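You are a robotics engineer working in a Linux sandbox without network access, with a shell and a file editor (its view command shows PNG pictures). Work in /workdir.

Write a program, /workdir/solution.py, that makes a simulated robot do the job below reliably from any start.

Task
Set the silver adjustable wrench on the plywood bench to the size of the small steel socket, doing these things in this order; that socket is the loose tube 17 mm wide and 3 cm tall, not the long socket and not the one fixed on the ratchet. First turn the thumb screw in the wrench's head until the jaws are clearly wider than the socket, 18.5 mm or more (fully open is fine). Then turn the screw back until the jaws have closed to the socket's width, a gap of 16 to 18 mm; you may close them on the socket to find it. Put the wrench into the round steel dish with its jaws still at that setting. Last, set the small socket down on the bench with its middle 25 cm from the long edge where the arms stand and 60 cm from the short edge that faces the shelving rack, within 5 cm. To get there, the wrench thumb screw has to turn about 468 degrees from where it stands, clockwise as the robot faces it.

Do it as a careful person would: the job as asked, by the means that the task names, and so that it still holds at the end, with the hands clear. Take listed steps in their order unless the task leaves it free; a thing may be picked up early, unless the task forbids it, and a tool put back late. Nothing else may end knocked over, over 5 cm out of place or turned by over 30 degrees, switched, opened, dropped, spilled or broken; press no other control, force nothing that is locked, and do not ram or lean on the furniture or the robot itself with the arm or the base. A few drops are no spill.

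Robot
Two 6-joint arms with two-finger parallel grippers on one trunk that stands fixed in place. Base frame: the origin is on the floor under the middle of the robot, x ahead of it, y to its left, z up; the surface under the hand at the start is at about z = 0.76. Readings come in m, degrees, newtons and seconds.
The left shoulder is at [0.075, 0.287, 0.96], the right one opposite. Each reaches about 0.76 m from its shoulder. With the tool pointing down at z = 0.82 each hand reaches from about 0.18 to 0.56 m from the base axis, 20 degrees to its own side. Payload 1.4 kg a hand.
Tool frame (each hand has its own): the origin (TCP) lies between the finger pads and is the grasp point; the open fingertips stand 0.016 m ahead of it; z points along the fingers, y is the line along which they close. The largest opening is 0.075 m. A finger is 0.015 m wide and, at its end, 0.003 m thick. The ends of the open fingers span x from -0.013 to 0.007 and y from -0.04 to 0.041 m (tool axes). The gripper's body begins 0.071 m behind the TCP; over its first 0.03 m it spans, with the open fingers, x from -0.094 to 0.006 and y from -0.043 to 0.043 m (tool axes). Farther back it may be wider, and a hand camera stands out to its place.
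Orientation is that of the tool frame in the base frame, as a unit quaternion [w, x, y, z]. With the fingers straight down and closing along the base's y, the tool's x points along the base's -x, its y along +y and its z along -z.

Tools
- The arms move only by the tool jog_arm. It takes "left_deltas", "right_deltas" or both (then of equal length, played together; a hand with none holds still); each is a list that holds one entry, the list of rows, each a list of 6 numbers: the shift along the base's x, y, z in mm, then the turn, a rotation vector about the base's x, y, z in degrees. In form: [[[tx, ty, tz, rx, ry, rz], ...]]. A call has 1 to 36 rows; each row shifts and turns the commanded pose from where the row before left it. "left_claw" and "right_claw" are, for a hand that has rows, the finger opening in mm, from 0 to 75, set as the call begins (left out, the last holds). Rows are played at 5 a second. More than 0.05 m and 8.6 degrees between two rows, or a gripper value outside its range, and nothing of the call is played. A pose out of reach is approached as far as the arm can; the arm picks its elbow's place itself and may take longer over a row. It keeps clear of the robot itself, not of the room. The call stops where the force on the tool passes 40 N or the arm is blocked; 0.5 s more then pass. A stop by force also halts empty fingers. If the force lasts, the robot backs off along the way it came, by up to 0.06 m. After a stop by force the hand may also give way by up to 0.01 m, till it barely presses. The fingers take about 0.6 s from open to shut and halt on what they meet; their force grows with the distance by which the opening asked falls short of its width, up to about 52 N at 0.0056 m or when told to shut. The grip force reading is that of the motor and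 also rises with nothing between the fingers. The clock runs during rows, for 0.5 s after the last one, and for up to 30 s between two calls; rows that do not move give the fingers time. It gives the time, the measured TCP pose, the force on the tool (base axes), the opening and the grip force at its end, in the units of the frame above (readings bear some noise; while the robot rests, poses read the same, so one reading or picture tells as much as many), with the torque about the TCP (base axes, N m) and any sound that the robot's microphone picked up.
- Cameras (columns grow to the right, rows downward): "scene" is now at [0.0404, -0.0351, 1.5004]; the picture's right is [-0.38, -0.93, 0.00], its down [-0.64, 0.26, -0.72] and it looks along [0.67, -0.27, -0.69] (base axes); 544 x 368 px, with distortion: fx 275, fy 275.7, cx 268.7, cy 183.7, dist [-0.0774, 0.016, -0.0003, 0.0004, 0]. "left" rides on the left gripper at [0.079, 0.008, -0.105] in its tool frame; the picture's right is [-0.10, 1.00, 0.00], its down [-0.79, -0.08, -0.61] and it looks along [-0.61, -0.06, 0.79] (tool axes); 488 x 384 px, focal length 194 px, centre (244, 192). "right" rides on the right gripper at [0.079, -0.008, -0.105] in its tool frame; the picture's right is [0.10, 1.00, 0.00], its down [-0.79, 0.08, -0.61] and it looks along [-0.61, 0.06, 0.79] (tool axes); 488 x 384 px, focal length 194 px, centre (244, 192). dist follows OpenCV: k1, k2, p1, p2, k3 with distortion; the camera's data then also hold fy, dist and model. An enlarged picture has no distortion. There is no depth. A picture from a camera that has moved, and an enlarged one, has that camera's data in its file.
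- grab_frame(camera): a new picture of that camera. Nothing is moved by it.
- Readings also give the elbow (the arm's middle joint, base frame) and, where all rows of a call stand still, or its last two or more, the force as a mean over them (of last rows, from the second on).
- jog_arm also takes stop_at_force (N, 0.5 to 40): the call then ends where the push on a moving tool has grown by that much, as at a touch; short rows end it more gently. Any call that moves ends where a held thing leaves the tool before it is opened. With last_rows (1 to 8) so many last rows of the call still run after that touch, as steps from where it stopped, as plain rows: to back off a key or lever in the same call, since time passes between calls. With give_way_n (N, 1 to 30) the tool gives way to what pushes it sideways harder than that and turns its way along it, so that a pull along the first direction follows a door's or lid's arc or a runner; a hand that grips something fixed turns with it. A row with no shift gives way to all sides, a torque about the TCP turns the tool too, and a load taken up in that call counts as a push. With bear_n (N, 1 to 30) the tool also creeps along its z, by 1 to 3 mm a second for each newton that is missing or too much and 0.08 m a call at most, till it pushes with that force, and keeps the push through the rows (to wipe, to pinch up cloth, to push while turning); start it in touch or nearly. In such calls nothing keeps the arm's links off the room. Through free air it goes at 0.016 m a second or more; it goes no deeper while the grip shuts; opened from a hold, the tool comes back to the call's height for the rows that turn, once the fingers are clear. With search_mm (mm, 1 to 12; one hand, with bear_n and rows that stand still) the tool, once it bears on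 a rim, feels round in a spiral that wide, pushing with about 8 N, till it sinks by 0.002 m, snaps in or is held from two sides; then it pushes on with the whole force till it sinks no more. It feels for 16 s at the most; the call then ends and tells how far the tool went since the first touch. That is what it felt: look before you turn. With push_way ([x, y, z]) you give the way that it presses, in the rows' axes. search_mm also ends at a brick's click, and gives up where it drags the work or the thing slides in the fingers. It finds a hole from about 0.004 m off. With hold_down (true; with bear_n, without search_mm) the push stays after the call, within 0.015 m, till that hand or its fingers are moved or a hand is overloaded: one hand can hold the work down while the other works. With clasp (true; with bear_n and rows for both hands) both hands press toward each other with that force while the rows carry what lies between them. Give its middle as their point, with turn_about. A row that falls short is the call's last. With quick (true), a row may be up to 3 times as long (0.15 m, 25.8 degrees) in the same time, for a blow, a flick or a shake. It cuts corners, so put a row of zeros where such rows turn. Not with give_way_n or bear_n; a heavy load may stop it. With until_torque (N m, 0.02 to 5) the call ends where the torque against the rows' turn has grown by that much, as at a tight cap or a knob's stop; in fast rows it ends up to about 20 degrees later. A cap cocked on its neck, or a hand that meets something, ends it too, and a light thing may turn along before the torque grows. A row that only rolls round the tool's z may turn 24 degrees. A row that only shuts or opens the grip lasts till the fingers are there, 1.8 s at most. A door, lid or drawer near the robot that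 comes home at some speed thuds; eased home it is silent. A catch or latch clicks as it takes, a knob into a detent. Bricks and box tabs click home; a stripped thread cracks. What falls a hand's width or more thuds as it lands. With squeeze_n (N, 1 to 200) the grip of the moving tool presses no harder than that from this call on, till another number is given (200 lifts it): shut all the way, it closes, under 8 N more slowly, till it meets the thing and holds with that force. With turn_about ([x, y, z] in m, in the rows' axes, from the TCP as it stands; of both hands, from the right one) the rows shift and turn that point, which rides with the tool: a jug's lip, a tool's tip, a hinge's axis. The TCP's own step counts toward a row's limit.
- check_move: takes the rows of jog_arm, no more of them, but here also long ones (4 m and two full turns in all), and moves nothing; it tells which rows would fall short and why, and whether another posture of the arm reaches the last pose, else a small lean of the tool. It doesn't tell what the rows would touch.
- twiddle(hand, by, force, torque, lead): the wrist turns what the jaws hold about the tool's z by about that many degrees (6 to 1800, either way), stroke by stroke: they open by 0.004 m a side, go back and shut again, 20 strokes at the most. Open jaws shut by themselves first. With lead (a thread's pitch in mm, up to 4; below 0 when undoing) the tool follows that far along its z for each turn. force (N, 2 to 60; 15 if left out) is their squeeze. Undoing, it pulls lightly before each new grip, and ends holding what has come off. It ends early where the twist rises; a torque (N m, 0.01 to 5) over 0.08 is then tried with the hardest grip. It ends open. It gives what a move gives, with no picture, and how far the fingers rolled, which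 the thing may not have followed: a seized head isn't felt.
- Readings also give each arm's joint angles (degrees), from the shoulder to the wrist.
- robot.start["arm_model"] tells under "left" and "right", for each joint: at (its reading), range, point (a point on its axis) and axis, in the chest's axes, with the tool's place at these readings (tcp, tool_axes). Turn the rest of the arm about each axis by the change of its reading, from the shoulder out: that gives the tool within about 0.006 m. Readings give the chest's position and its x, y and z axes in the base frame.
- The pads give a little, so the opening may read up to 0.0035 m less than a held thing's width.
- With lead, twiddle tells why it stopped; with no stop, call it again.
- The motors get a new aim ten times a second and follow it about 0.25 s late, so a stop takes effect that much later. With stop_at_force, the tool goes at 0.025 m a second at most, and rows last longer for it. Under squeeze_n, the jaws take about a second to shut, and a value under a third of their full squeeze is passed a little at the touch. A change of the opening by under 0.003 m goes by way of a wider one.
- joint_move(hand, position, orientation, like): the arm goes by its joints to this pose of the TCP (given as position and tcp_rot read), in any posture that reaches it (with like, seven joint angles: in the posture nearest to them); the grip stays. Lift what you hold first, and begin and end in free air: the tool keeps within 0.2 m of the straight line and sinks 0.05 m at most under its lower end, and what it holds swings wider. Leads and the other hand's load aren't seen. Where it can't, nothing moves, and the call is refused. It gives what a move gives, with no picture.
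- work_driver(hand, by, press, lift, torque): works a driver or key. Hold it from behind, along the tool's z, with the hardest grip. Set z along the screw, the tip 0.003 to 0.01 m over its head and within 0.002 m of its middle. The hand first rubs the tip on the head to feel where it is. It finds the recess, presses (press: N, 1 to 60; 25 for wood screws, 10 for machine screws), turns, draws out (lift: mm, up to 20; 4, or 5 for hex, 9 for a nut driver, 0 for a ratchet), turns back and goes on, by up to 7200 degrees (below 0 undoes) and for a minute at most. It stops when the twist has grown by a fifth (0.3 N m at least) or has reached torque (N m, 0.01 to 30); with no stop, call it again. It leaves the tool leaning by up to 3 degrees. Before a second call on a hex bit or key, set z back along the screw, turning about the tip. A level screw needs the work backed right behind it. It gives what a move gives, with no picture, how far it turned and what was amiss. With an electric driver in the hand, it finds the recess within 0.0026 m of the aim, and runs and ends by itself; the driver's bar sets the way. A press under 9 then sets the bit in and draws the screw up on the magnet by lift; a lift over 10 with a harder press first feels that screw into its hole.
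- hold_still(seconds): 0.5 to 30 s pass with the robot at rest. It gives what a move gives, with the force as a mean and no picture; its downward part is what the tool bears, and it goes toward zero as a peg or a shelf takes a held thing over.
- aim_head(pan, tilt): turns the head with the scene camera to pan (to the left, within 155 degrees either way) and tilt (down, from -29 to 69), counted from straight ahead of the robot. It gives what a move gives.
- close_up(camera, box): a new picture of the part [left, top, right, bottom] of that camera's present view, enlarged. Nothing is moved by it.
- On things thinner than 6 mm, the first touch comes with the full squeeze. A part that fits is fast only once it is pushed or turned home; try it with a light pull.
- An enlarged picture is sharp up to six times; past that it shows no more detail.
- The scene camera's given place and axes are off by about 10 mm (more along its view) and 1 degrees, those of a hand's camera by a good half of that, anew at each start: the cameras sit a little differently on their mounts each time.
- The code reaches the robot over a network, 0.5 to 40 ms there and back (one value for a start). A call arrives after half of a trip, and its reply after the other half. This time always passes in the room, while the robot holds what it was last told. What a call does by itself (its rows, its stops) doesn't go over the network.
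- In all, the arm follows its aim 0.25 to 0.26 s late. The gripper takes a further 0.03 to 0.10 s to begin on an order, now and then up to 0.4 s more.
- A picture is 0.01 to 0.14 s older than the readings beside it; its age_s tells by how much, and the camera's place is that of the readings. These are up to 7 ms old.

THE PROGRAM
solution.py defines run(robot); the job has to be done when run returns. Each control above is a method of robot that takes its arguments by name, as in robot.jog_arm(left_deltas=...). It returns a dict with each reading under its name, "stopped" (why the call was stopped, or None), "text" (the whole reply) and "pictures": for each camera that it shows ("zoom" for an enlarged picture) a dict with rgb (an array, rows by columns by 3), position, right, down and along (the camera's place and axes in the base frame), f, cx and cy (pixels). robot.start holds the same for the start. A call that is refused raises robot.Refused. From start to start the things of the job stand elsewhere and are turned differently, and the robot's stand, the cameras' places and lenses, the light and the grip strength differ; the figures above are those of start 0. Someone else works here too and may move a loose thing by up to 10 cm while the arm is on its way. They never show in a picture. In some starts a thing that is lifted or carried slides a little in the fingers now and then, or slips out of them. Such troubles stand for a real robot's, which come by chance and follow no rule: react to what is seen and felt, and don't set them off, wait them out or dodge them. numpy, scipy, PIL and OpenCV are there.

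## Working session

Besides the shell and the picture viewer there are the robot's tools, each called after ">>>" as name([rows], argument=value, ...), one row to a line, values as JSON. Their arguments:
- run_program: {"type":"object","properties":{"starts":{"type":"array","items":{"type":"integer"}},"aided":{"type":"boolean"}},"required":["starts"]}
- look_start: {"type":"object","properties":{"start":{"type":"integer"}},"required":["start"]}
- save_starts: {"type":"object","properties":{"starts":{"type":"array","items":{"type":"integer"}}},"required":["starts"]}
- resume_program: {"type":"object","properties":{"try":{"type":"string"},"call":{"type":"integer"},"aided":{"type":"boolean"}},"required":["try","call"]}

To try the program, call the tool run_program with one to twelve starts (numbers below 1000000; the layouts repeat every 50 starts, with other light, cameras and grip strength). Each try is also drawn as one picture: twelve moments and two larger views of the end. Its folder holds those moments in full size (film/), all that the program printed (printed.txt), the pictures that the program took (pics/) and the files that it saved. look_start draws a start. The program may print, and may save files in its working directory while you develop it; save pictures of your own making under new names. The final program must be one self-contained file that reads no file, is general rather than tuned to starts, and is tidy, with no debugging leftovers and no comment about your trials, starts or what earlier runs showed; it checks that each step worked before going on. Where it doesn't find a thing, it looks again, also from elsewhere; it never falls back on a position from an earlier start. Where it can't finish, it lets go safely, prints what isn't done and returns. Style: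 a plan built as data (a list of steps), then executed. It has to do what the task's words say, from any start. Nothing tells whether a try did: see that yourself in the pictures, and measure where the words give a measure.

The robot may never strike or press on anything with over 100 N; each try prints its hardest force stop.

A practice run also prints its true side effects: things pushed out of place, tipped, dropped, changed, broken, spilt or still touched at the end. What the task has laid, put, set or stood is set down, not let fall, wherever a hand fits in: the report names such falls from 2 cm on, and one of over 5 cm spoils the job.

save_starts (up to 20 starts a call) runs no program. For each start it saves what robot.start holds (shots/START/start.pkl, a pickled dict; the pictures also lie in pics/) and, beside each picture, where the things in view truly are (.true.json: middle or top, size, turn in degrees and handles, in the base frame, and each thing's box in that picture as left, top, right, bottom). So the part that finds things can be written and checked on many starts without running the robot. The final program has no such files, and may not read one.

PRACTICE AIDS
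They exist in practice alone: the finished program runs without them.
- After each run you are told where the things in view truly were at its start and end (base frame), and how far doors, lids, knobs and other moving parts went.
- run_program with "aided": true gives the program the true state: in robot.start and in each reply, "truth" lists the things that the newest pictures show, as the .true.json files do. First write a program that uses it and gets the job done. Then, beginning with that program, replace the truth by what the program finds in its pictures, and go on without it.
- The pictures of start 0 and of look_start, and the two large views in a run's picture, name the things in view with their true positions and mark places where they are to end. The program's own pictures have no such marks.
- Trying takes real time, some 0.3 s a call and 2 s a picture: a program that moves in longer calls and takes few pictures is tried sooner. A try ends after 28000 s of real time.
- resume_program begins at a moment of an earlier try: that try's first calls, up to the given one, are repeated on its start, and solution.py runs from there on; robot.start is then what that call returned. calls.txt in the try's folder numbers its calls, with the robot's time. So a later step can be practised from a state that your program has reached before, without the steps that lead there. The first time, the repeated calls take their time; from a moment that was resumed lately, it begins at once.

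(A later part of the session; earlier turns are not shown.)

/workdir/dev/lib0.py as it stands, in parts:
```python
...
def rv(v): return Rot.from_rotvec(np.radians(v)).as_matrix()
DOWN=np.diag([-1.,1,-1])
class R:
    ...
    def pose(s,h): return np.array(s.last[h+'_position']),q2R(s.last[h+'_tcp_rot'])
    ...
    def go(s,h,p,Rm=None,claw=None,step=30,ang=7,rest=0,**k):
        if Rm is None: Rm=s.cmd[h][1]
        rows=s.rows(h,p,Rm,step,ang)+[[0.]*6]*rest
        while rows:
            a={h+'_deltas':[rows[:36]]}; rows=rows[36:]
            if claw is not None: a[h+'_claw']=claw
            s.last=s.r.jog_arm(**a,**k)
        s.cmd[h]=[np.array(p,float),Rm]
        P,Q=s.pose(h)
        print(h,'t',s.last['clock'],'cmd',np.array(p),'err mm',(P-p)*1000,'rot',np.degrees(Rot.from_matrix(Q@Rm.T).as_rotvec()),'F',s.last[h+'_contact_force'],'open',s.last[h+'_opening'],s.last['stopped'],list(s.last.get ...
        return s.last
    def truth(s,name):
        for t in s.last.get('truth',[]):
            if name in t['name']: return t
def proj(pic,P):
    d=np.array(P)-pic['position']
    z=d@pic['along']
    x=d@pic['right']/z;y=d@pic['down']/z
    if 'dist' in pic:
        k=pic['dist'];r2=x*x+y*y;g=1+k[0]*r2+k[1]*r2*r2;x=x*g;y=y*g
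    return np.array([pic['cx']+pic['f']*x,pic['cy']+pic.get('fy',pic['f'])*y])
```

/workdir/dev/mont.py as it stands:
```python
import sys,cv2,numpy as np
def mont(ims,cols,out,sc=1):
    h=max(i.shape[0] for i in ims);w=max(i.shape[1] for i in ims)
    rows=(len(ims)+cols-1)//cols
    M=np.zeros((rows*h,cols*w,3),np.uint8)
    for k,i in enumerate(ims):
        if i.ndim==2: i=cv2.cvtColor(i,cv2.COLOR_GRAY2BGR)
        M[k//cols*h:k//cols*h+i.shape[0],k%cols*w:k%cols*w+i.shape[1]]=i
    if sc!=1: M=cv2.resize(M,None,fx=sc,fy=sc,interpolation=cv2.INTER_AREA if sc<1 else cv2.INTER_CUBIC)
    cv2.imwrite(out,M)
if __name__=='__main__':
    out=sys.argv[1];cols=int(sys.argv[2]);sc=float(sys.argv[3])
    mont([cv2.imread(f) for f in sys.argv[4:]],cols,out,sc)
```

View /workdir/dev/m.png

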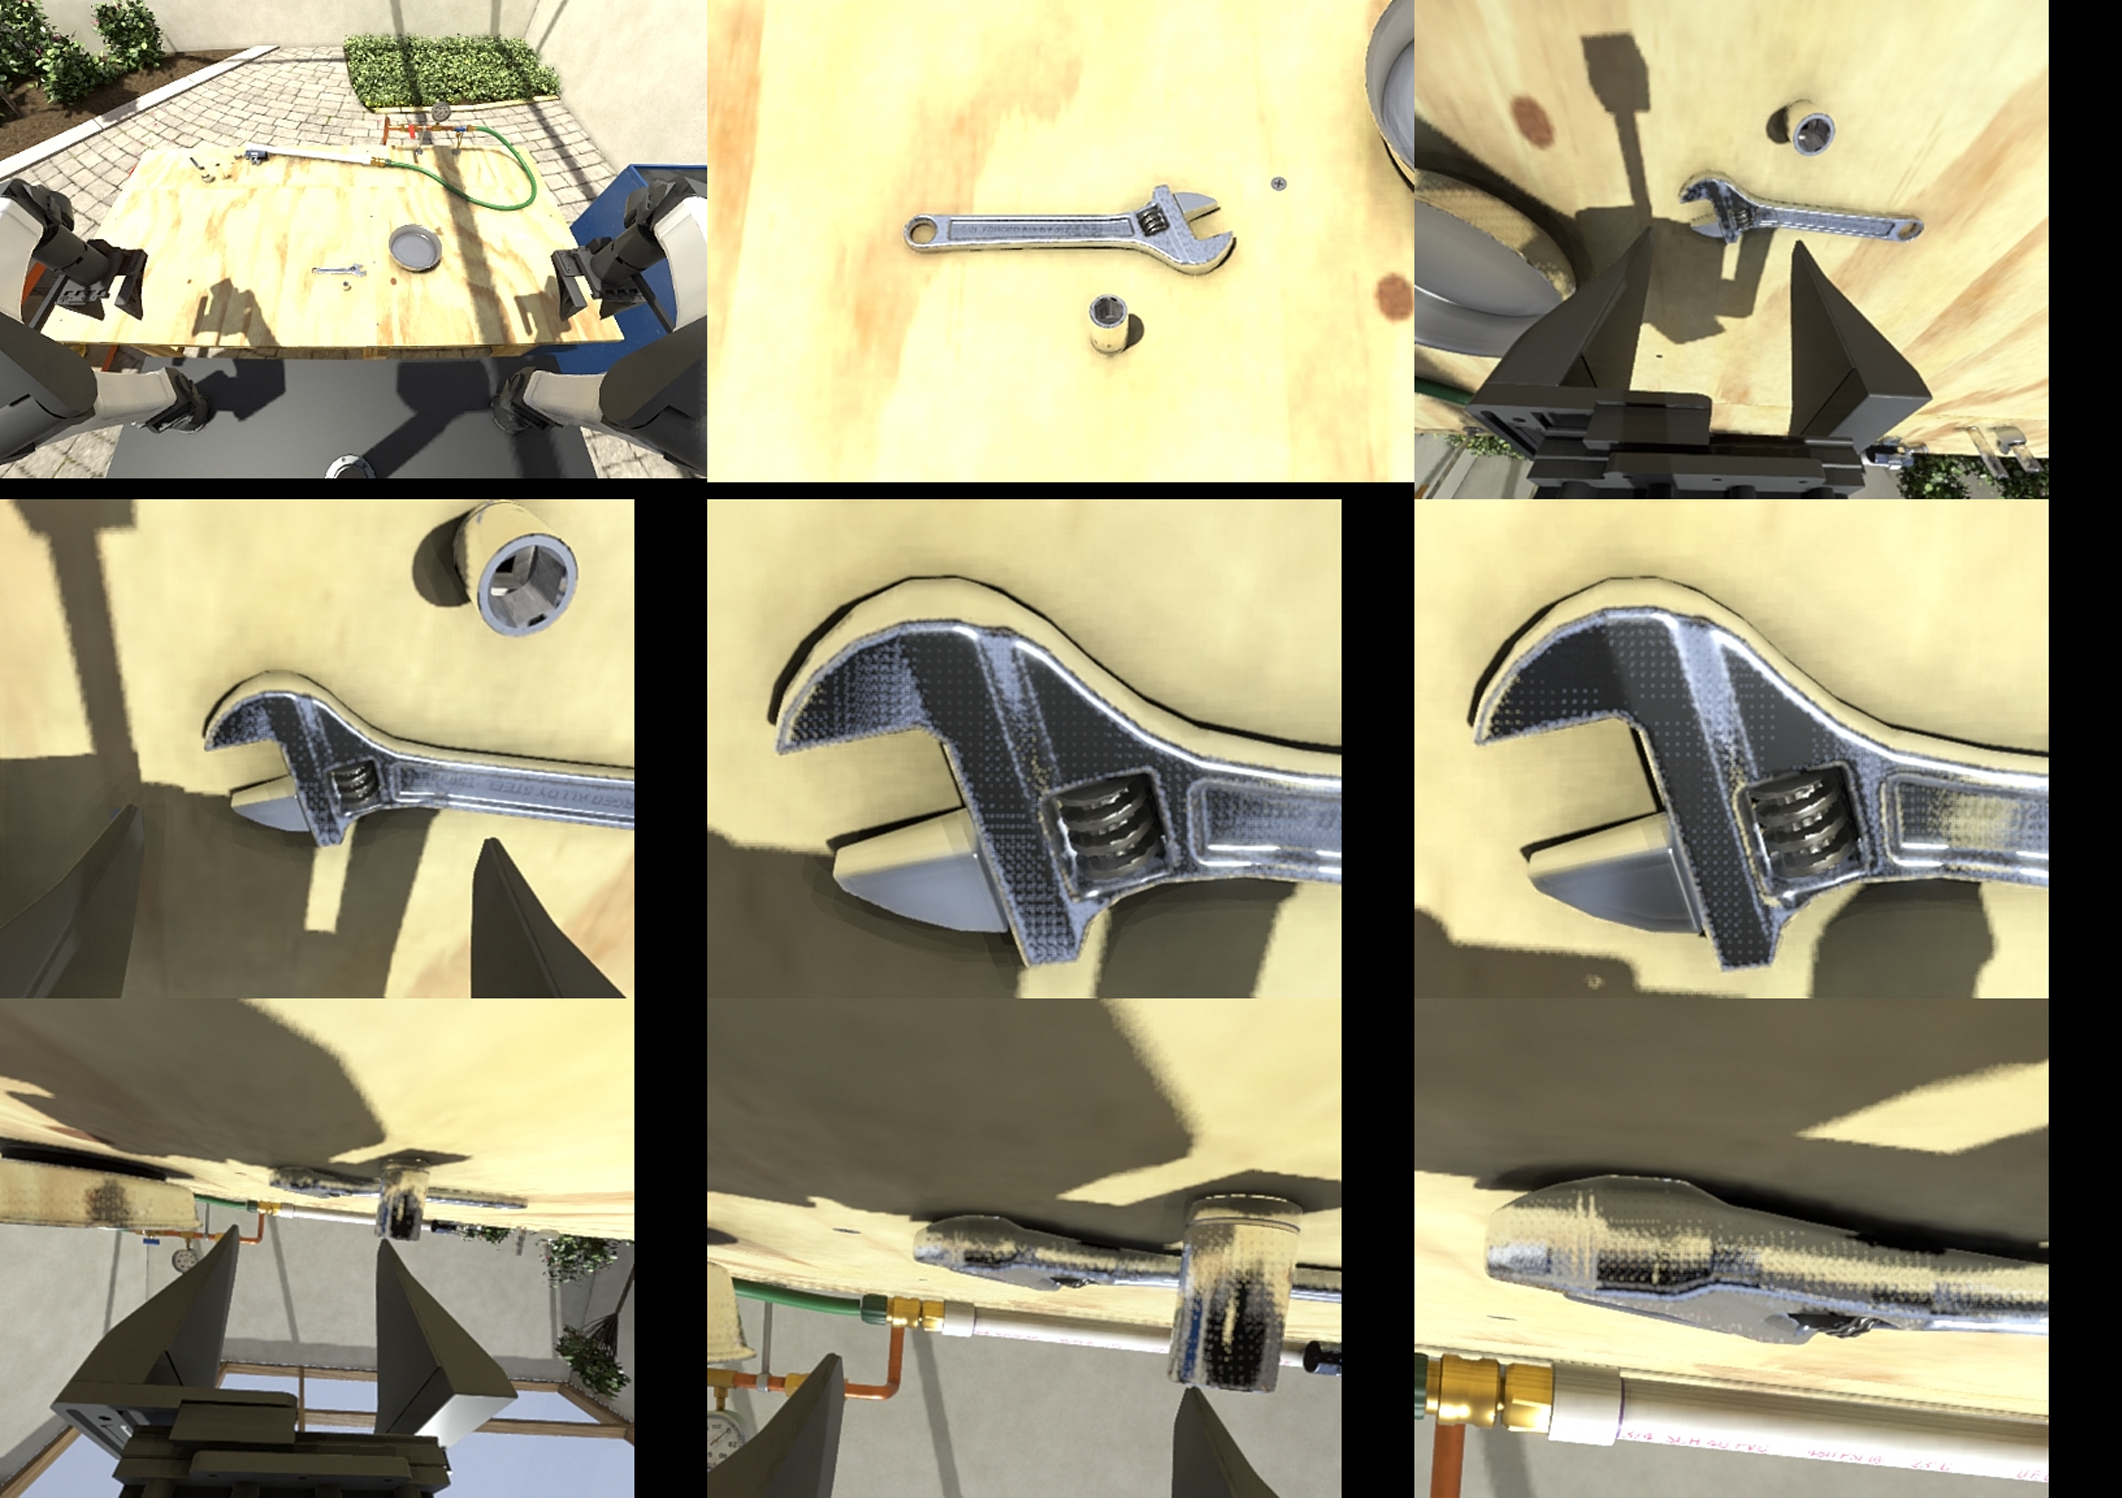

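```bash
cd /workdir; cat > dev/kin.py <<'E'
class Kin:
    def __init__(s,start,h):
        m=start['arm_model'][h]; k=[0,1,3,4,5,6]; s.k=k
        s.at=np.array(m['at'])[k]; s.ax=np.array(m['axis'])[k]; s.ax/=np.linalg.norm(s.ax,axis=1)[:,None]
        s.pt=np.array(m['point'])[k]+start['chest position']; s.rng=np.array(m['range'])[k]
        s.p=np.array(m['tcp'])+start['chest position']; s.R=Rot.from_matrix(np.array(m['tool_axes']).T).as_matrix()
    def fk(s,q,jac=False):
        Rm=np.eye(3);t=np.zeros(3);A=[];P=[]
        for a,p,d in zip(s.ax,s.pt,np.radians(q-s.at)):
            A.append(Rm@a);P.append(Rm@p+t)
            Q=cv2.Rodrigues(a*d)[0]
            t=t+Rm@(p-Q@p);Rm=Rm@Q
        p=Rm@s.p+t
        if jac:
            A=np.array(A);P=np.array(P)
            return p,Rm@s.R,np.vstack([np.cross(A,p-P).T,A.T]),P
        return p,Rm@s.R
    def ik(s,p,Rm,q=None):
        q=(s.at if q is None else np.array(q)).copy()
        for i in range(60):
            P,Q,J,_=s.fk(q,True)
            e=np.r_[p-P,cv2.Rodrigues(Rm@Q.T)[0].ravel()]
            if np.abs(e).max()<1e-5: break
            d=np.degrees(np.linalg.solve(J.T@J+1e-4*np.eye(6),J.T@e)); d*=min(1,20/np.abs(d).max())
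            q=q+d
        margin=np.minimum(q-s.rng[:,0],s.rng[:,1]-q).min()
        return q,(margin if np.abs(e).max()<1e-3 else -99)
E
cat dev/lib0.py dev/kin.py > dev/l.py; cat > dev/t1.py <<'E'
exec(open('dev/l.py').read())
st=pickle.load(open('shots/4/start.pkl','rb'))
K=Kin(st,'right')
print(K.fk(np.array([-33.6,-11.9,110.8,80.3,89.6,-33.5])))
for p in [(0.3,0,0.78),(0.4,0,0.78),(0.5,0,0.78),(0.6,0,0.78),(0.6,0.1,0.78),(0.4,0.15,0.78),(0.63,-0.2,0.8),(0.4,0,0.9),(0.4,0,1.0)]:
    print(p,K.ik(np.array(p),DOWN))
E
python3 dev/t1.py
```

```text
(array([ 0.2   , -0.4211,  0.9987]), array([[-0.9999,  0.0017,  0.0154],
       [ 0.0017,  1.    , -0.0019],
       [-0.0154, -0.0019, -0.9999]]))
(0.3, 0, 0.78) (array([46.581 , 42.7738, 92.9424, 44.2819, 89.9982, 46.5792]), np.float64(43.71808494393913))
(0.4, 0, 0.78) (array([38.012 , 59.1571, 61.9172, 58.9238, 89.9982, 38.0102]), np.float64(29.076212383279994))
(0.5, 0, 0.78) (array([31.804 , 77.4785, 26.5424, 75.8452, 89.9968, 31.8152]), -99)
(0.6, 0, 0.78) (array([27.1991, 81.818 , 19.3618, 78.383 , 89.9952, 27.234 ]), -99)
(0.6, 0.1, 0.78) (array([34.4072, 83.0264, 17.618 , 78.6226, 89.9954, 34.4804]), -99)
(0.4, 0.15, 0.78) (array([49.5294, 77.851 , 26.2633, 75.6831, 89.9952, 49.556 ]), -99)
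(0.63, -0.2, 0.8) (array([ 9.2671, 78.6921, 21.3032, 79.7148, 89.997 ,  9.274 ]), -99)
(0.4, 0, 0.9) (array([38.012 , 55.288 , 41.6536, 83.0564, 89.9982, 38.0102]), np.float64(4.943574631497242))
(0.4, 0, 1.0) (array([ 38.0092,  61.1849,   9.34  , 109.3883,  89.992 ,  38.0178]), -99)
```

```bash
cd /workdir; cat >> dev/lib0.py <<'E'
def zoom(robot,cam,P=None,w=41,c=None):
    if c is None:
        o=robot.grab_frame(camera=cam); c=proj(o['pictures'][cam],P)
    h=w*384/488 if cam!='scene' else w*368/544
    return robot.close_up(camera=cam,box=[int(c[0]-w),int(c[1]-h),int(c[0]+w),int(c[1]+h)])
E
cat dev/lib0.py dev/kin.py > dev/l.py; cp dev/l.py solution.py; cat >> solution.py <<'E'
def run(robot):
    r=R(robot)
    W=np.array(r.truth('adjustable')['centre']);yaw=np.radians(r.truth('adjustable')['yaw'])
    D=np.array(r.truth('dish')['centre'])
    u=np.array([np.cos(yaw),np.sin(yaw),0])
    H=W+0.05*u
    robot.aim_head(pan=0,tilt=55)
    # own fingers
    for claw in (75,40,20,0):
        r.go('right',[0.3,-0.1,0.9],claw=claw,rest=4)
        zoom(robot,'right',w=60 if claw>30 else 41,c=(244,175))
    # right fingers seen by left camera; left camera on +y side looking toward -y
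    RL=rv([-40,0,0])@rv([0,0,-90])@DOWN
    r.go('left',[0.3,0.1,0.95],rv([0,0,-90])@DOWN)
    r.go('left',[0.3,-0.02,0.88],RL)
    for yawr in (0,45,90):
        r.go('right',[0.3,-0.1,0.9],rv([0,0,yawr])@DOWN,claw=0)
        zoom(robot,'left',r.pose('right')[0],w=41)
    r.go('right',[0.3,-0.1,0.9],claw=20,rest=4)
    zoom(robot,'left',r.pose('right')[0],w=41)
    r.go('left',[0.25,0.2,0.95],rv([0,0,-90])@DOWN)
    # top view of wrench
    RT=rv([-37,0,0])@rv([0,0,90])@DOWN
    r.go('right',H+[0,0,0.1],RT,claw=75)
    r.go('right',H+[0,0,0.02],RT)
    zoom(robot,'right',H,w=41);zoom(robot,'right',W,w=120)
    r.go('right',H+[0,0,0.1],RT)
    r.go('right',D+[0,0,0.1],RT)
    zoom(robot,'right',D,w=100)
    r.go('right',D+[-0.12,0,0.06],rv([0,-25,0])@DOWN)
    zoom(robot,'right',D,w=100)
E
```

```text
(no output)
```

>>> run_program(starts=[8], aided=true)

```text
start 8: the program ran to its end; ended at 31 s after 37 calls; force stops 0; side effects: none; picture: runs/006_start8/film.png
truly, at the start (base frame, m): wrench thumb screw middle [0.416, -0.057, 0.765], turned to 1657.1 degrees (shut 0.0, open 2276.0); adjustable wrench middle [0.393, -0.025, 0.765], turned -56.0 degrees; steel parts dish middle [0.394, -0.254, 0.781], turned 118.0 degrees; small 7/16 inch socket middle [0.479, -0.037, 0.774], turned -39.0 degrees; plywood bench top top [0.45, 0.01, 0.76], turned -90.0 degrees; wrench sliding jaw middle [0.434, -0.066, 0.766], slid to 0.0157 (shut 0.0, open 0.022)
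truly, at the end (base frame, m): wrench thumb screw middle [0.416, -0.057, 0.765], turned to 1657.1 degrees (shut 0.0, open 2276.0); adjustable wrench middle [0.393, -0.025, 0.765], turned -56.0 degrees; steel parts dish middle [0.394, -0.254, 0.781], turned 118.0 degrees; small 7/16 inch socket middle [0.479, -0.037, 0.774], turned -39.0 degrees; plywood bench top top [0.45, 0.01, 0.76], turned -90.0 degrees; wrench sliding jaw middle [0.434, -0.066, 0.766], slid to 0.0157 (shut 0.0, open 0.022)
truly, parts that move: wrench thumb screw turns from 0 (shut) to 2276 (open) degrees: 1657.1 at the start, 1657.1 to 1657.1 on the way, 1657.1 at the end; wrench sliding jaw slides from 0 (shut) to 22 (open) mm: 15.7 at the start, 15.7 to 15.7 on the way, 15.7 at the end
right t 3.7 cmd [ 0.3 -0.1  0.9] err mm [1.  1.3 3.6] rot [ 0.687  -0.2301  0.2296] F [-0.2, -1.2, 0.5] open 0.0749 None []
right t 5.5 cmd [ 0.3 -0.1  0.9] err mm [0.8 1.5 2.2] rot [ 0.8016 -0.2301  0.2299] F [1.7, -0.7, 1.5] open 0.0401 None []
right t 7.2 cmd [ 0.3 -0.1  0.9] err mm [-0.8  0.   1.6] rot [0.2285 0.3424 0.3456] F [-2.6, -2.2, 0.8] open 0.02 None []
right t 9.0 cmd [ 0.3 -0.1  0.9] err mm [0.  0.1 1.5] rot [0.2285 0.1132 0.3447] F [-0.6, -2.2, 0.4] open 0.0 None []
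left t 12.1 cmd [0.3  0.1  0.95] err mm [ 0.3 -0.2  0.6] rot [0.081  0.2429 0.4049] F [-0.6, 2.0, -0.7] open 0.075 None []
left t 13.9 cmd [ 0.3  -0.02  0.88] err mm [ 4.3 -2.1  6.8] rot [-0.3817 -0.7893  0.201 ] F [0.5, 0.2, 4.2] open 0.075 None []
right t 14.6 cmd [ 0.3 -0.1  0.9] err mm [0.  0.1 1.5] rot [ 0.6875 -0.1146  0.3438] F [-1.6, -1.2, 1.3] open 0.0 None []
right t 16.4 cmd [ 0.3 -0.1  0.9] err mm [ 10.6 -13.8  -1.7] rot [ -1.5794  -1.8996 -17.0917] F [2.7, -6.7, -1.8] open 0.0 None []
right t 17.1 cmd [ 0.3 -0.1  0.9] err mm [ 10.5 -13.8  -1.7] rot [ -0.8516  -2.5549 -62.0836] F [2.4, -6.5, -2.4] open 0.0 None []
right t 18.9 cmd [ 0.3 -0.1  0.9] err mm [ 10.6 -14.3  -1.6] rot [ -1.1067  -2.4689 -61.722 ] F [2.4, -6.4, -2.0] open 0.0202 None []
left t 21.2 cmd [0.25 0.2  0.95] err mm [ 1.4 -2.5  0.5] rot [-0.4862  0.1621 -0.    ] F [0.9, -0.5, 0.4] open 0.0749 None []
right t 22.5 cmd [ 0.421  -0.0665  0.865 ] err mm [-40.4596  -9.9481  12.3   ] rot [ 14.4823 -29.5114 -50.7388] F [-7.0, -7.7, -1.6] open 0.0744 None []
right t 23.6 cmd [ 0.421  -0.0665  0.785 ] err mm [-41.6596 -12.0481  20.    ] rot [ 13.3945 -29.2123 -50.686 ] F [0.6, 1.2, 1.4] open 0.0744 None []
right t 24.8 cmd [ 0.421  -0.0665  0.865 ] err mm [-43.2596 -14.2481   4.3   ] rot [ 12.8031 -28.9408 -50.6805] F [0.0, 0.3, -2.4] open 0.0744 None []
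right t 26.8 cmd [ 0.394 -0.254  0.881] err mm [-45.2 -13.5   9.9] rot [ 12.2878 -28.7931 -50.7904] F [4.0, 2.8, 0.0] open 0.0744 None []
right t 30.9 cmd [ 0.274 -0.254  0.841] err mm [-40.8 -13.7  15.1] rot [ 29.2019 -11.3623 -47.8438] F [0.8, 2.1, 0.1] open 0.0744 None []
```

```bash
cd /workdir; P=runs/006_start8/pics; ls $P | grep zoom.png; python3 dev/mont.py dev/m.png 4 1 $P/*zoom.png
```

```text
003_zoom.png
006_zoom.png
008_zoom.png
010_zoom.png
016_zoom.png
019_zoom.png
022_zoom.png
026_zoom.png
032_zoom.png
034_zoom.png
038_zoom.png
042_zoom.png
```

View /workdir/dev/m.png

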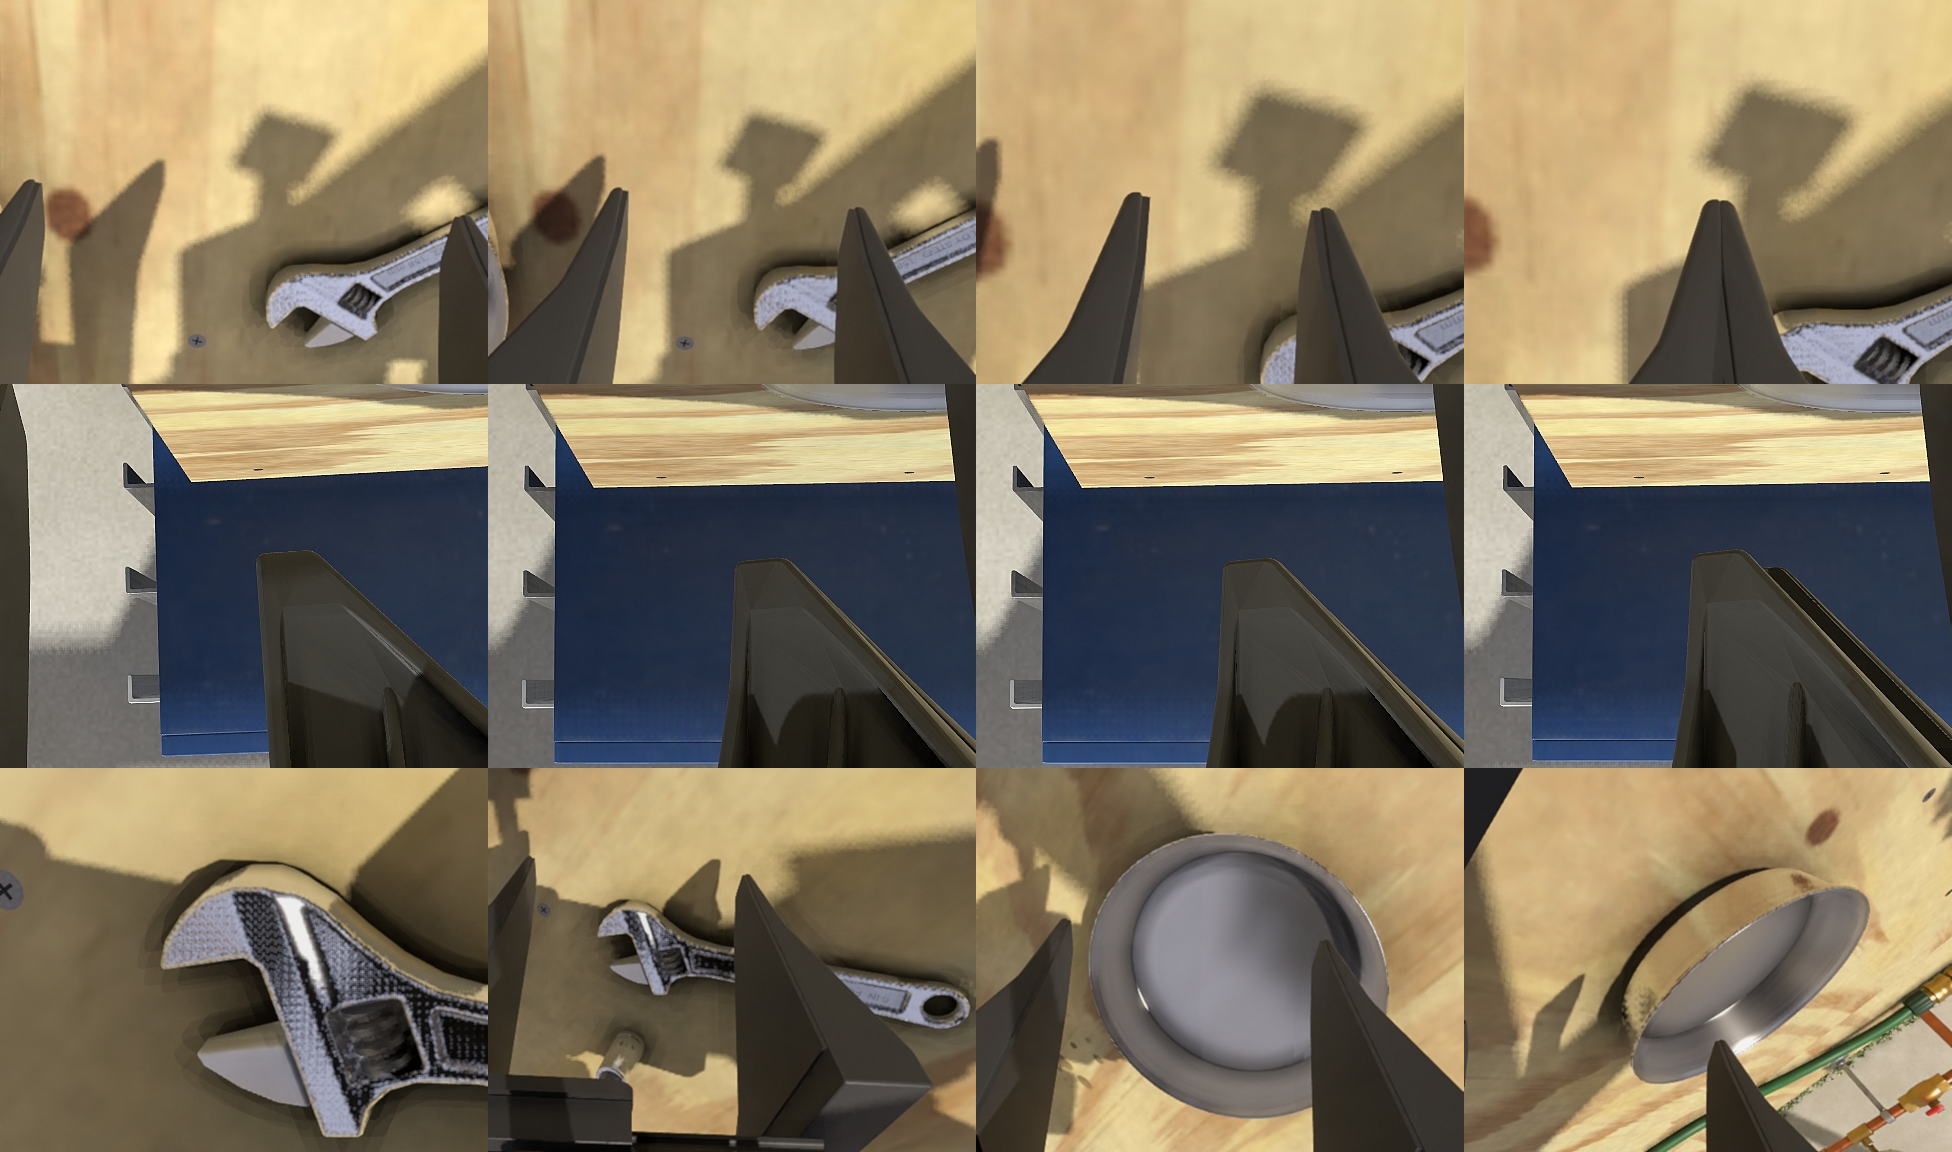

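```bash
cd /workdir; python3 - <<'E'
s=open('dev/lib0.py').read()
s=s.replace("""list(s.last.get('pictures',{})))""","""list(s.last.get('pictures',{})))
        s.extra()""")
s=s.replace("""    def truth(s,name):""","""    def extra(s):
        for l in s.last['text'].split('\\n'):
            if not l.startswith(('clock','left_','right_','chest','head','left joints','right joints')): print('   >>',l)
    def tr(s):
        w=s.truth('adjustable');t=s.truth('thumb');j=s.truth('sliding')
        return (w and (w['centre'],w['yaw'],w['tilt']),t and t['now'],j and j['now'])
    def jog(s,h,rows,**k):
        rows=[list(map(float,list(x)+[0]*(6-len(x)))) for x in rows]
        s.last=s.r.jog_arm(**{h+'_deltas':[rows]},**k)
        s.cmd[h][0]=s.cmd[h][0]+np.sum(rows,0)[:3]/1000
        P,Q=s.pose(h)
        print(h,'t',s.last['clock'],'P',P*1000,'err',(P-s.cmd[h][0])*1000,'F',s.last[h+'_contact_force'],'o',s.last[h+'_opening'],s.last['stopped'],s.tr())
        s.extra()
    def truth(s,name):""")
open('dev/lib0.py','w').write(s)
E
cat dev/lib0.py dev/kin.py > dev/l.py; cp dev/l.py solution.py; cat >> solution.py <<'E'
def run(robot):
    r=R(robot)
    T=np.array(r.truth('thumb')['centre']);a=np.array(r.truth('thumb')['axis']);yaw=np.degrees(np.arctan2(a[1],a[0]))
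    robot.aim_head(pan=-8,tilt=62)
    RR=rv([0,0,yaw])@DOWN
    r.go('left',[0.25,0.25,0.95])
    r.go('right',T+[0,0,0.08],RR,claw=75)
    r.go('right',T+[0,0,0.035],RR,claw=75)
    zoom(robot,'right',w=70,c=(244,175))
    r.go('right',T+[0,0,0.028],RR,claw=0,rest=4)
    zoom(robot,'right',w=41,c=(244,175))
    print(r.tr())
    r.go('left',T+[0.0,0.16,0.05],rv([0,0,-70])@rv([0,-25,0])@DOWN)
    zoom(robot,'left',T)
    zoom(robot,'scene',T,w=45)
E
```

```text
(no output)
```

>>> run_program(starts=[29], aided=true)

```text
start 29: the program ran to its end; ended at 11 s after 12 calls; force stops 0; side effects: none; picture: runs/007_start29/film.png
truly, at the start (base frame, m): wrench thumb screw middle [0.376, -0.056, 0.765], turned to 1657.1 degrees (shut 0.0, open 2276.0); adjustable wrench middle [0.375, -0.017, 0.765], turned -90.0 degrees; steel parts dish middle [0.467, -0.327, 0.781], turned 74.0 degrees; small 7/16 inch socket middle [0.265, -0.116, 0.774], turned 100.0 degrees; plywood bench top top [0.45, -0.04, 0.76], turned -90.0 degrees; wrench sliding jaw middle [0.387, -0.074, 0.766], slid to 0.0157 (shut 0.0, open 0.022)
truly, at the end (base frame, m): wrench thumb screw middle [0.376, -0.056, 0.765], turned to 1657.1 degrees (shut 0.0, open 2276.0); adjustable wrench middle [0.375, -0.017, 0.765], turned -90.0 degrees; steel parts dish middle [0.467, -0.327, 0.781], turned 74.0 degrees; small 7/16 inch socket middle [0.265, -0.116, 0.774], turned 100.0 degrees; plywood bench top top [0.45, -0.04, 0.76], turned -90.0 degrees; wrench sliding jaw middle [0.387, -0.074, 0.766], slid to 0.0157 (shut 0.0, open 0.022)
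truly, parts that move: wrench thumb screw turns from 0 (shut) to 2276 (open) degrees: 1657.1 at the start, 1657.1 to 1657.1 on the way, 1657.1 at the end; wrench sliding jaw slides from 0 (shut) to 22 (open) mm: 15.7 at the start, 15.7 to 15.7 on the way, 15.7 at the end
left t 3.2 cmd [0.25 0.25 0.95] err mm [0.7 0.2 0.2] rot [0.4584 0.2281 0.1167] F [4.0, -2.7, 1.8] open 0.0748 None []
right t 5.4 cmd [ 0.376 -0.056  0.845] err mm [-1.6 -1.3  3.3] rot [ 0.0627  0.2484 -0.5376] F [-5.3, -4.3, -1.0] open 0.0748 None []
right t 6.3 cmd [ 0.376 -0.056  0.8  ] err mm [1.4 2.1 6.5] rot [ 0.5217 -0.2376 -0.4015] F [-3.9, -3.2, 2.7] open 0.0748 None []
right t 7.9 cmd [ 0.376 -0.056  0.793] err mm [1.9 1.4 6.3] rot [ 0.6826 -0.4367 -0.1774] F [-0.7, -0.4, 1.6] open 0.0002 None []
(([0.375, -0.017, 0.765], -90.0, 1), 1657.1, 0.0157)
left t 10.7 cmd [0.376 0.104 0.815] err mm [-1.5  3.9  1.1] rot [0.6566 0.1498 0.8517] F [-2.8, 2.0, 1.8] open 0.0748 None []
```

```bash
cd /workdir; P=runs/007_start29/pics; ls $P | grep zoom.png; python3 dev/mont.py dev/m.png 2 1.6 $P/*zoom.png; cat runs/007_start29/calls.txt; cat $P/*zoom.json
```

```text
006_zoom.png
008_zoom.png
012_zoom.png
014_zoom.png
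1 1.3 s aim_head
2 3.2 s jog_arm
3 5.4 s jog_arm
4 6.3 s jog_arm
5 6.3 s close_up
6 7.9 s jog_arm
7 7.9 s close_up
8 10.7 s jog_arm
9 10.7 s grab_frame
10 10.7 s close_up
11 10.8 s grab_frame
12 10.8 s close_up
{"position": [0.3079, -0.0944, 0.9102], "right": [-0.4997, 0.8662, 0.0051], "down": [0.6815, 0.3895, 0.6195], "along": [0.5347, 0.313, -0.7849], "f": 672.6, "cx": 244.0, "cy": 252.5, "age_s": 0.029}{"position": [0.3082, -0.0954, 0.9026], "right": [-0.5038, 0.8639, 0.0049], "down": [0.6768, 0.3911, 0.6237], "along": [0.5368, 0.3176, -0.7816], "f": 1148.5, "cx": 244.0, "cy": 295.4, "age_s": 0.033}{"position": [0.3399, 0.2178, 0.8798], "right": [0.9619, 0.2701, 0.0437], "down": [0.0898, -0.462, 0.8823], "along": [0.2585, -0.8447, -0.4687], "f": 1148.5, "cx": 421.2, "cy": 82.7, "age_s": 0.033}{"position": [0.0246, -0.01, 1.4739], "right": [-0.1406, -0.9901, 0.0], "down": [-0.8747, 0.1242, -0.4686], "along": [0.4639, -0.0659, -0.8834], "f": 1841.4, "cx": 282.1, "cy": 144.5, "age_s": 0.025}
```

View /workdir/dev/m.png

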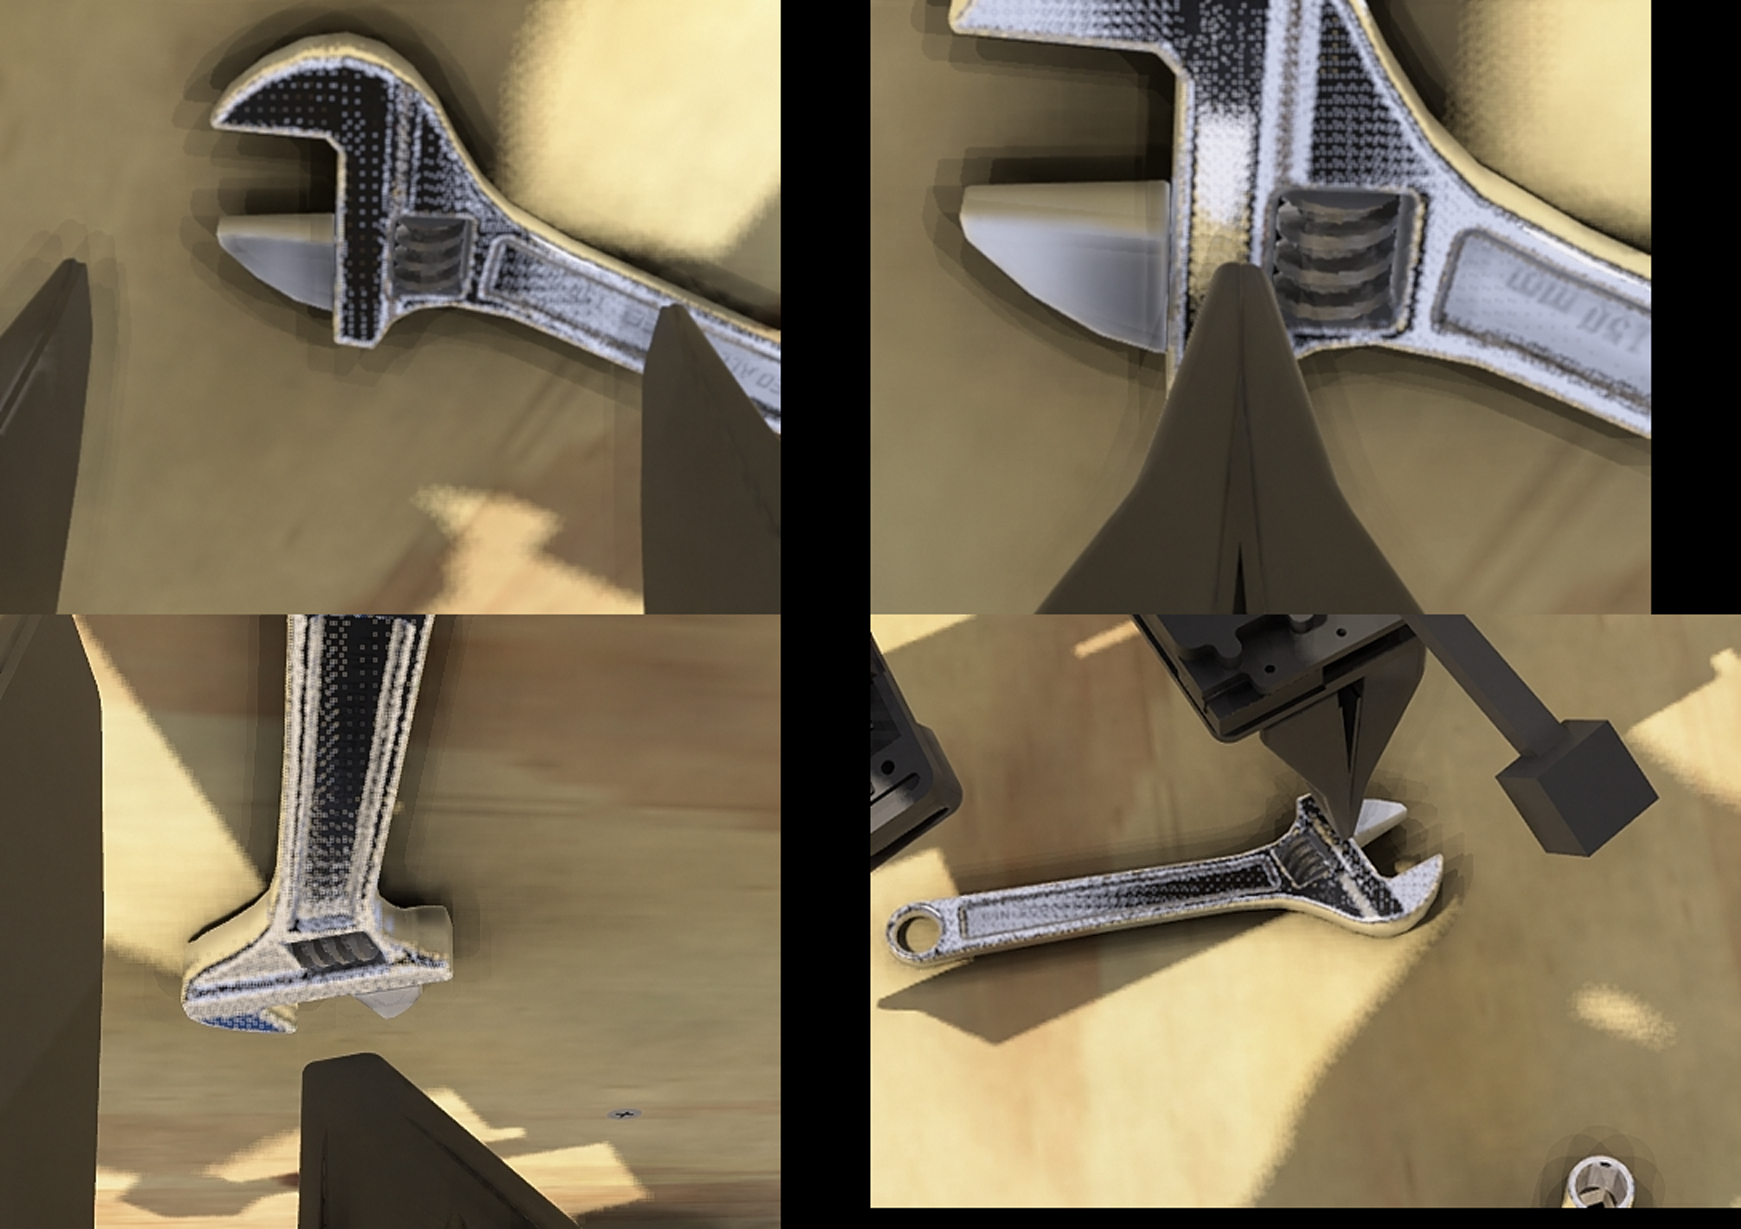

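```bash
cd /workdir; cp dev/l.py solution.py; cat >> solution.py <<'E'
def run(robot):
    r=R(robot)
    Y=np.array([-0.42,0.91,0]);X=np.array([0.91,0.42,0]);Z=np.array([0,0,1.])
    z=lambda: zoom(robot,'right',w=41,c=(244,175))
    r.jog('right',[Y*2]*4); z()
    for i in range(8):
        r.jog('right',[-Z*1,-Z*1])
        if i in(3,7): z()
    for i in range(4):
        r.jog('right',[Y*1,Y*1]); z()
    r.jog('right',[Z*5]*4); z()
E
```

```text
(no output)
```

>>> resume_program(try="runs/007_start29", call=6, aided=true)

```text
start 29: the program ran to its end; ended at 22 s after 22 calls; force stops 0; side effects: none; picture: runs/008_start29/film.png
truly, at the start (base frame, m): wrench thumb screw middle [0.376, -0.056, 0.765], turned to 1657.1 degrees (shut 0.0, open 2276.0); adjustable wrench middle [0.375, -0.017, 0.765], turned -90.0 degrees; steel parts dish middle [0.467, -0.327, 0.781], turned 74.0 degrees; small 7/16 inch socket middle [0.265, -0.116, 0.774], turned 100.0 degrees; plywood bench top top [0.45, -0.04, 0.76], turned -90.0 degrees; wrench sliding jaw middle [0.387, -0.074, 0.766], slid to 0.0157 (shut 0.0, open 0.022)
truly, at the end (base frame, m): wrench thumb screw middle [0.376, -0.056, 0.765], turned to 1644.1 degrees (shut 0.0, open 2276.0); adjustable wrench middle [0.375, -0.017, 0.765], turned -90.0 degrees; steel parts dish middle [0.467, -0.327, 0.781], turned 74.0 degrees; small 7/16 inch socket middle [0.265, -0.116, 0.774], turned 100.0 degrees; plywood bench top top [0.45, -0.04, 0.76], turned -90.0 degrees; wrench sliding jaw middle [0.387, -0.074, 0.766], slid to 0.0155 (shut 0.0, open 0.022)
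truly, parts that move: wrench thumb screw turns from 0 (shut) to 2276 (open) degrees: 1657.1 at the start, 1644.1 to 1657.7 on the way, 1644.1 at the end; wrench sliding jaw slides from 0 (shut) to 22 (open) mm: 15.7 at the start, 15.5 to 15.7 on the way, 15.5 at the end
right t 9.2 P [372.6 -49.6 796.2] err [-1.74 -1.88 -0.1 ] F [-3.4, -2.6, -0.3] o 0.0002 None (([0.375, -0.017, 0.765], -90.0, 1), 1657.1, 0.0157)
right t 10.2 P [373.  -49.8 795.1] err [-1.34 -2.08  0.8 ] F [-4.0, -2.6, 0.9] o 0.0002 None (([0.375, -0.017, 0.765], -90.0, 1), 1657.1, 0.0157)
right t 11.1 P [372.8 -49.6 793.1] err [-1.54 -1.88  0.8 ] F [-2.6, -1.8, 1.7] o 0.0002 None (([0.375, -0.017, 0.765], -90.0, 1), 1657.1, 0.0157)
right t 12.1 P [372.9 -49.3 790.6] err [-1.44 -1.58  0.3 ] F [-7.9, -5.8, 0.0] o 0.0002 None (([0.375, -0.017, 0.765], -90.0, 1), 1657.1, 0.0157)
right t 13.0 P [372.7 -49.1 788.4] err [-1.64 -1.38  0.1 ] F [-4.2, -2.3, 1.5] o 0.0002 None (([0.375, -0.017, 0.765], -90.0, 1), 1657.1, 0.0157)
right t 14.0 P [373.6 -48.8 788.2] err [-0.74 -1.08  1.9 ] F [-2.7, -1.3, 1.4] o 0.0002 None (([0.375, -0.017, 0.765], -90.0, 1), 1657.1, 0.0157)
right t 14.9 P [373.6 -48.9 786.6] err [-0.74 -1.18  2.3 ] F [-1.8, -1.9, 2.0] o 0.0002 None (([0.375, -0.017, 0.765], -90.0, 1), 1657.6, 0.0157)
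right t 15.9 P [373.7 -48.9 786.4] err [-0.64 -1.18  4.1 ] F [-0.2, -0.3, 2.7] o 0.0002 None (([0.375, -0.017, 0.765], -90.0, 1), 1657.6, 0.0157)
right t 16.8 P [373.8 -48.9 786.1] err [-0.54 -1.18  5.8 ] F [-0.8, 0.1, 3.3] o 0.0002 None (([0.375, -0.017, 0.765], -90.0, 1), 1657.7, 0.0157)
right t 17.8 P [373.1 -48.2 785.8] err [-0.4 -2.3  5.5] F [-3.1, -3.1, 2.7] o 0.0002 None (([0.375, -0.017, 0.765], -90.0, 1), 1657.7, 0.0157)
right t 18.8 P [372.9 -47.9 785.8] err [ 0.24 -3.82  5.5 ] F [-2.5, -4.3, 2.6] o 0.0002 None (([0.375, -0.017, 0.765], -90.0, 1), 1657.7, 0.0157)
right t 19.7 P [372.6 -47.3 786.1] err [ 0.78 -5.04  5.8 ] F [-4.2, -4.3, 4.1] o 0.0002 None (([0.375, -0.017, 0.765], -90.0, 1), 1656.7, 0.0156)
right t 20.7 P [372.3 -46.2 786.1] err [ 1.32 -5.76  5.8 ] F [-1.8, -3.7, 3.2] o 0.0002 None (([0.375, -0.017, 0.765], -90.0, 1), 1644.2, 0.0155)
right t 22.1 P [367.7 -45.7 791. ] err [-3.28 -5.26 -9.3 ] F [-1.5, -1.7, -1.4] o 0.0002 None (([0.375, -0.017, 0.765], -90.0, 1), 1644.1, 0.0155)
```

```bash
cd /workdir; P=runs/008_start29/pics; ls $P | grep zoom.png; python3 dev/mont.py dev/m.png 4 1 $P/*zoom.png
```

```text
010_zoom.png
016_zoom.png
022_zoom.png
024_zoom.png
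026_zoom.png
028_zoom.png
030_zoom.png
033_zoom.png
```

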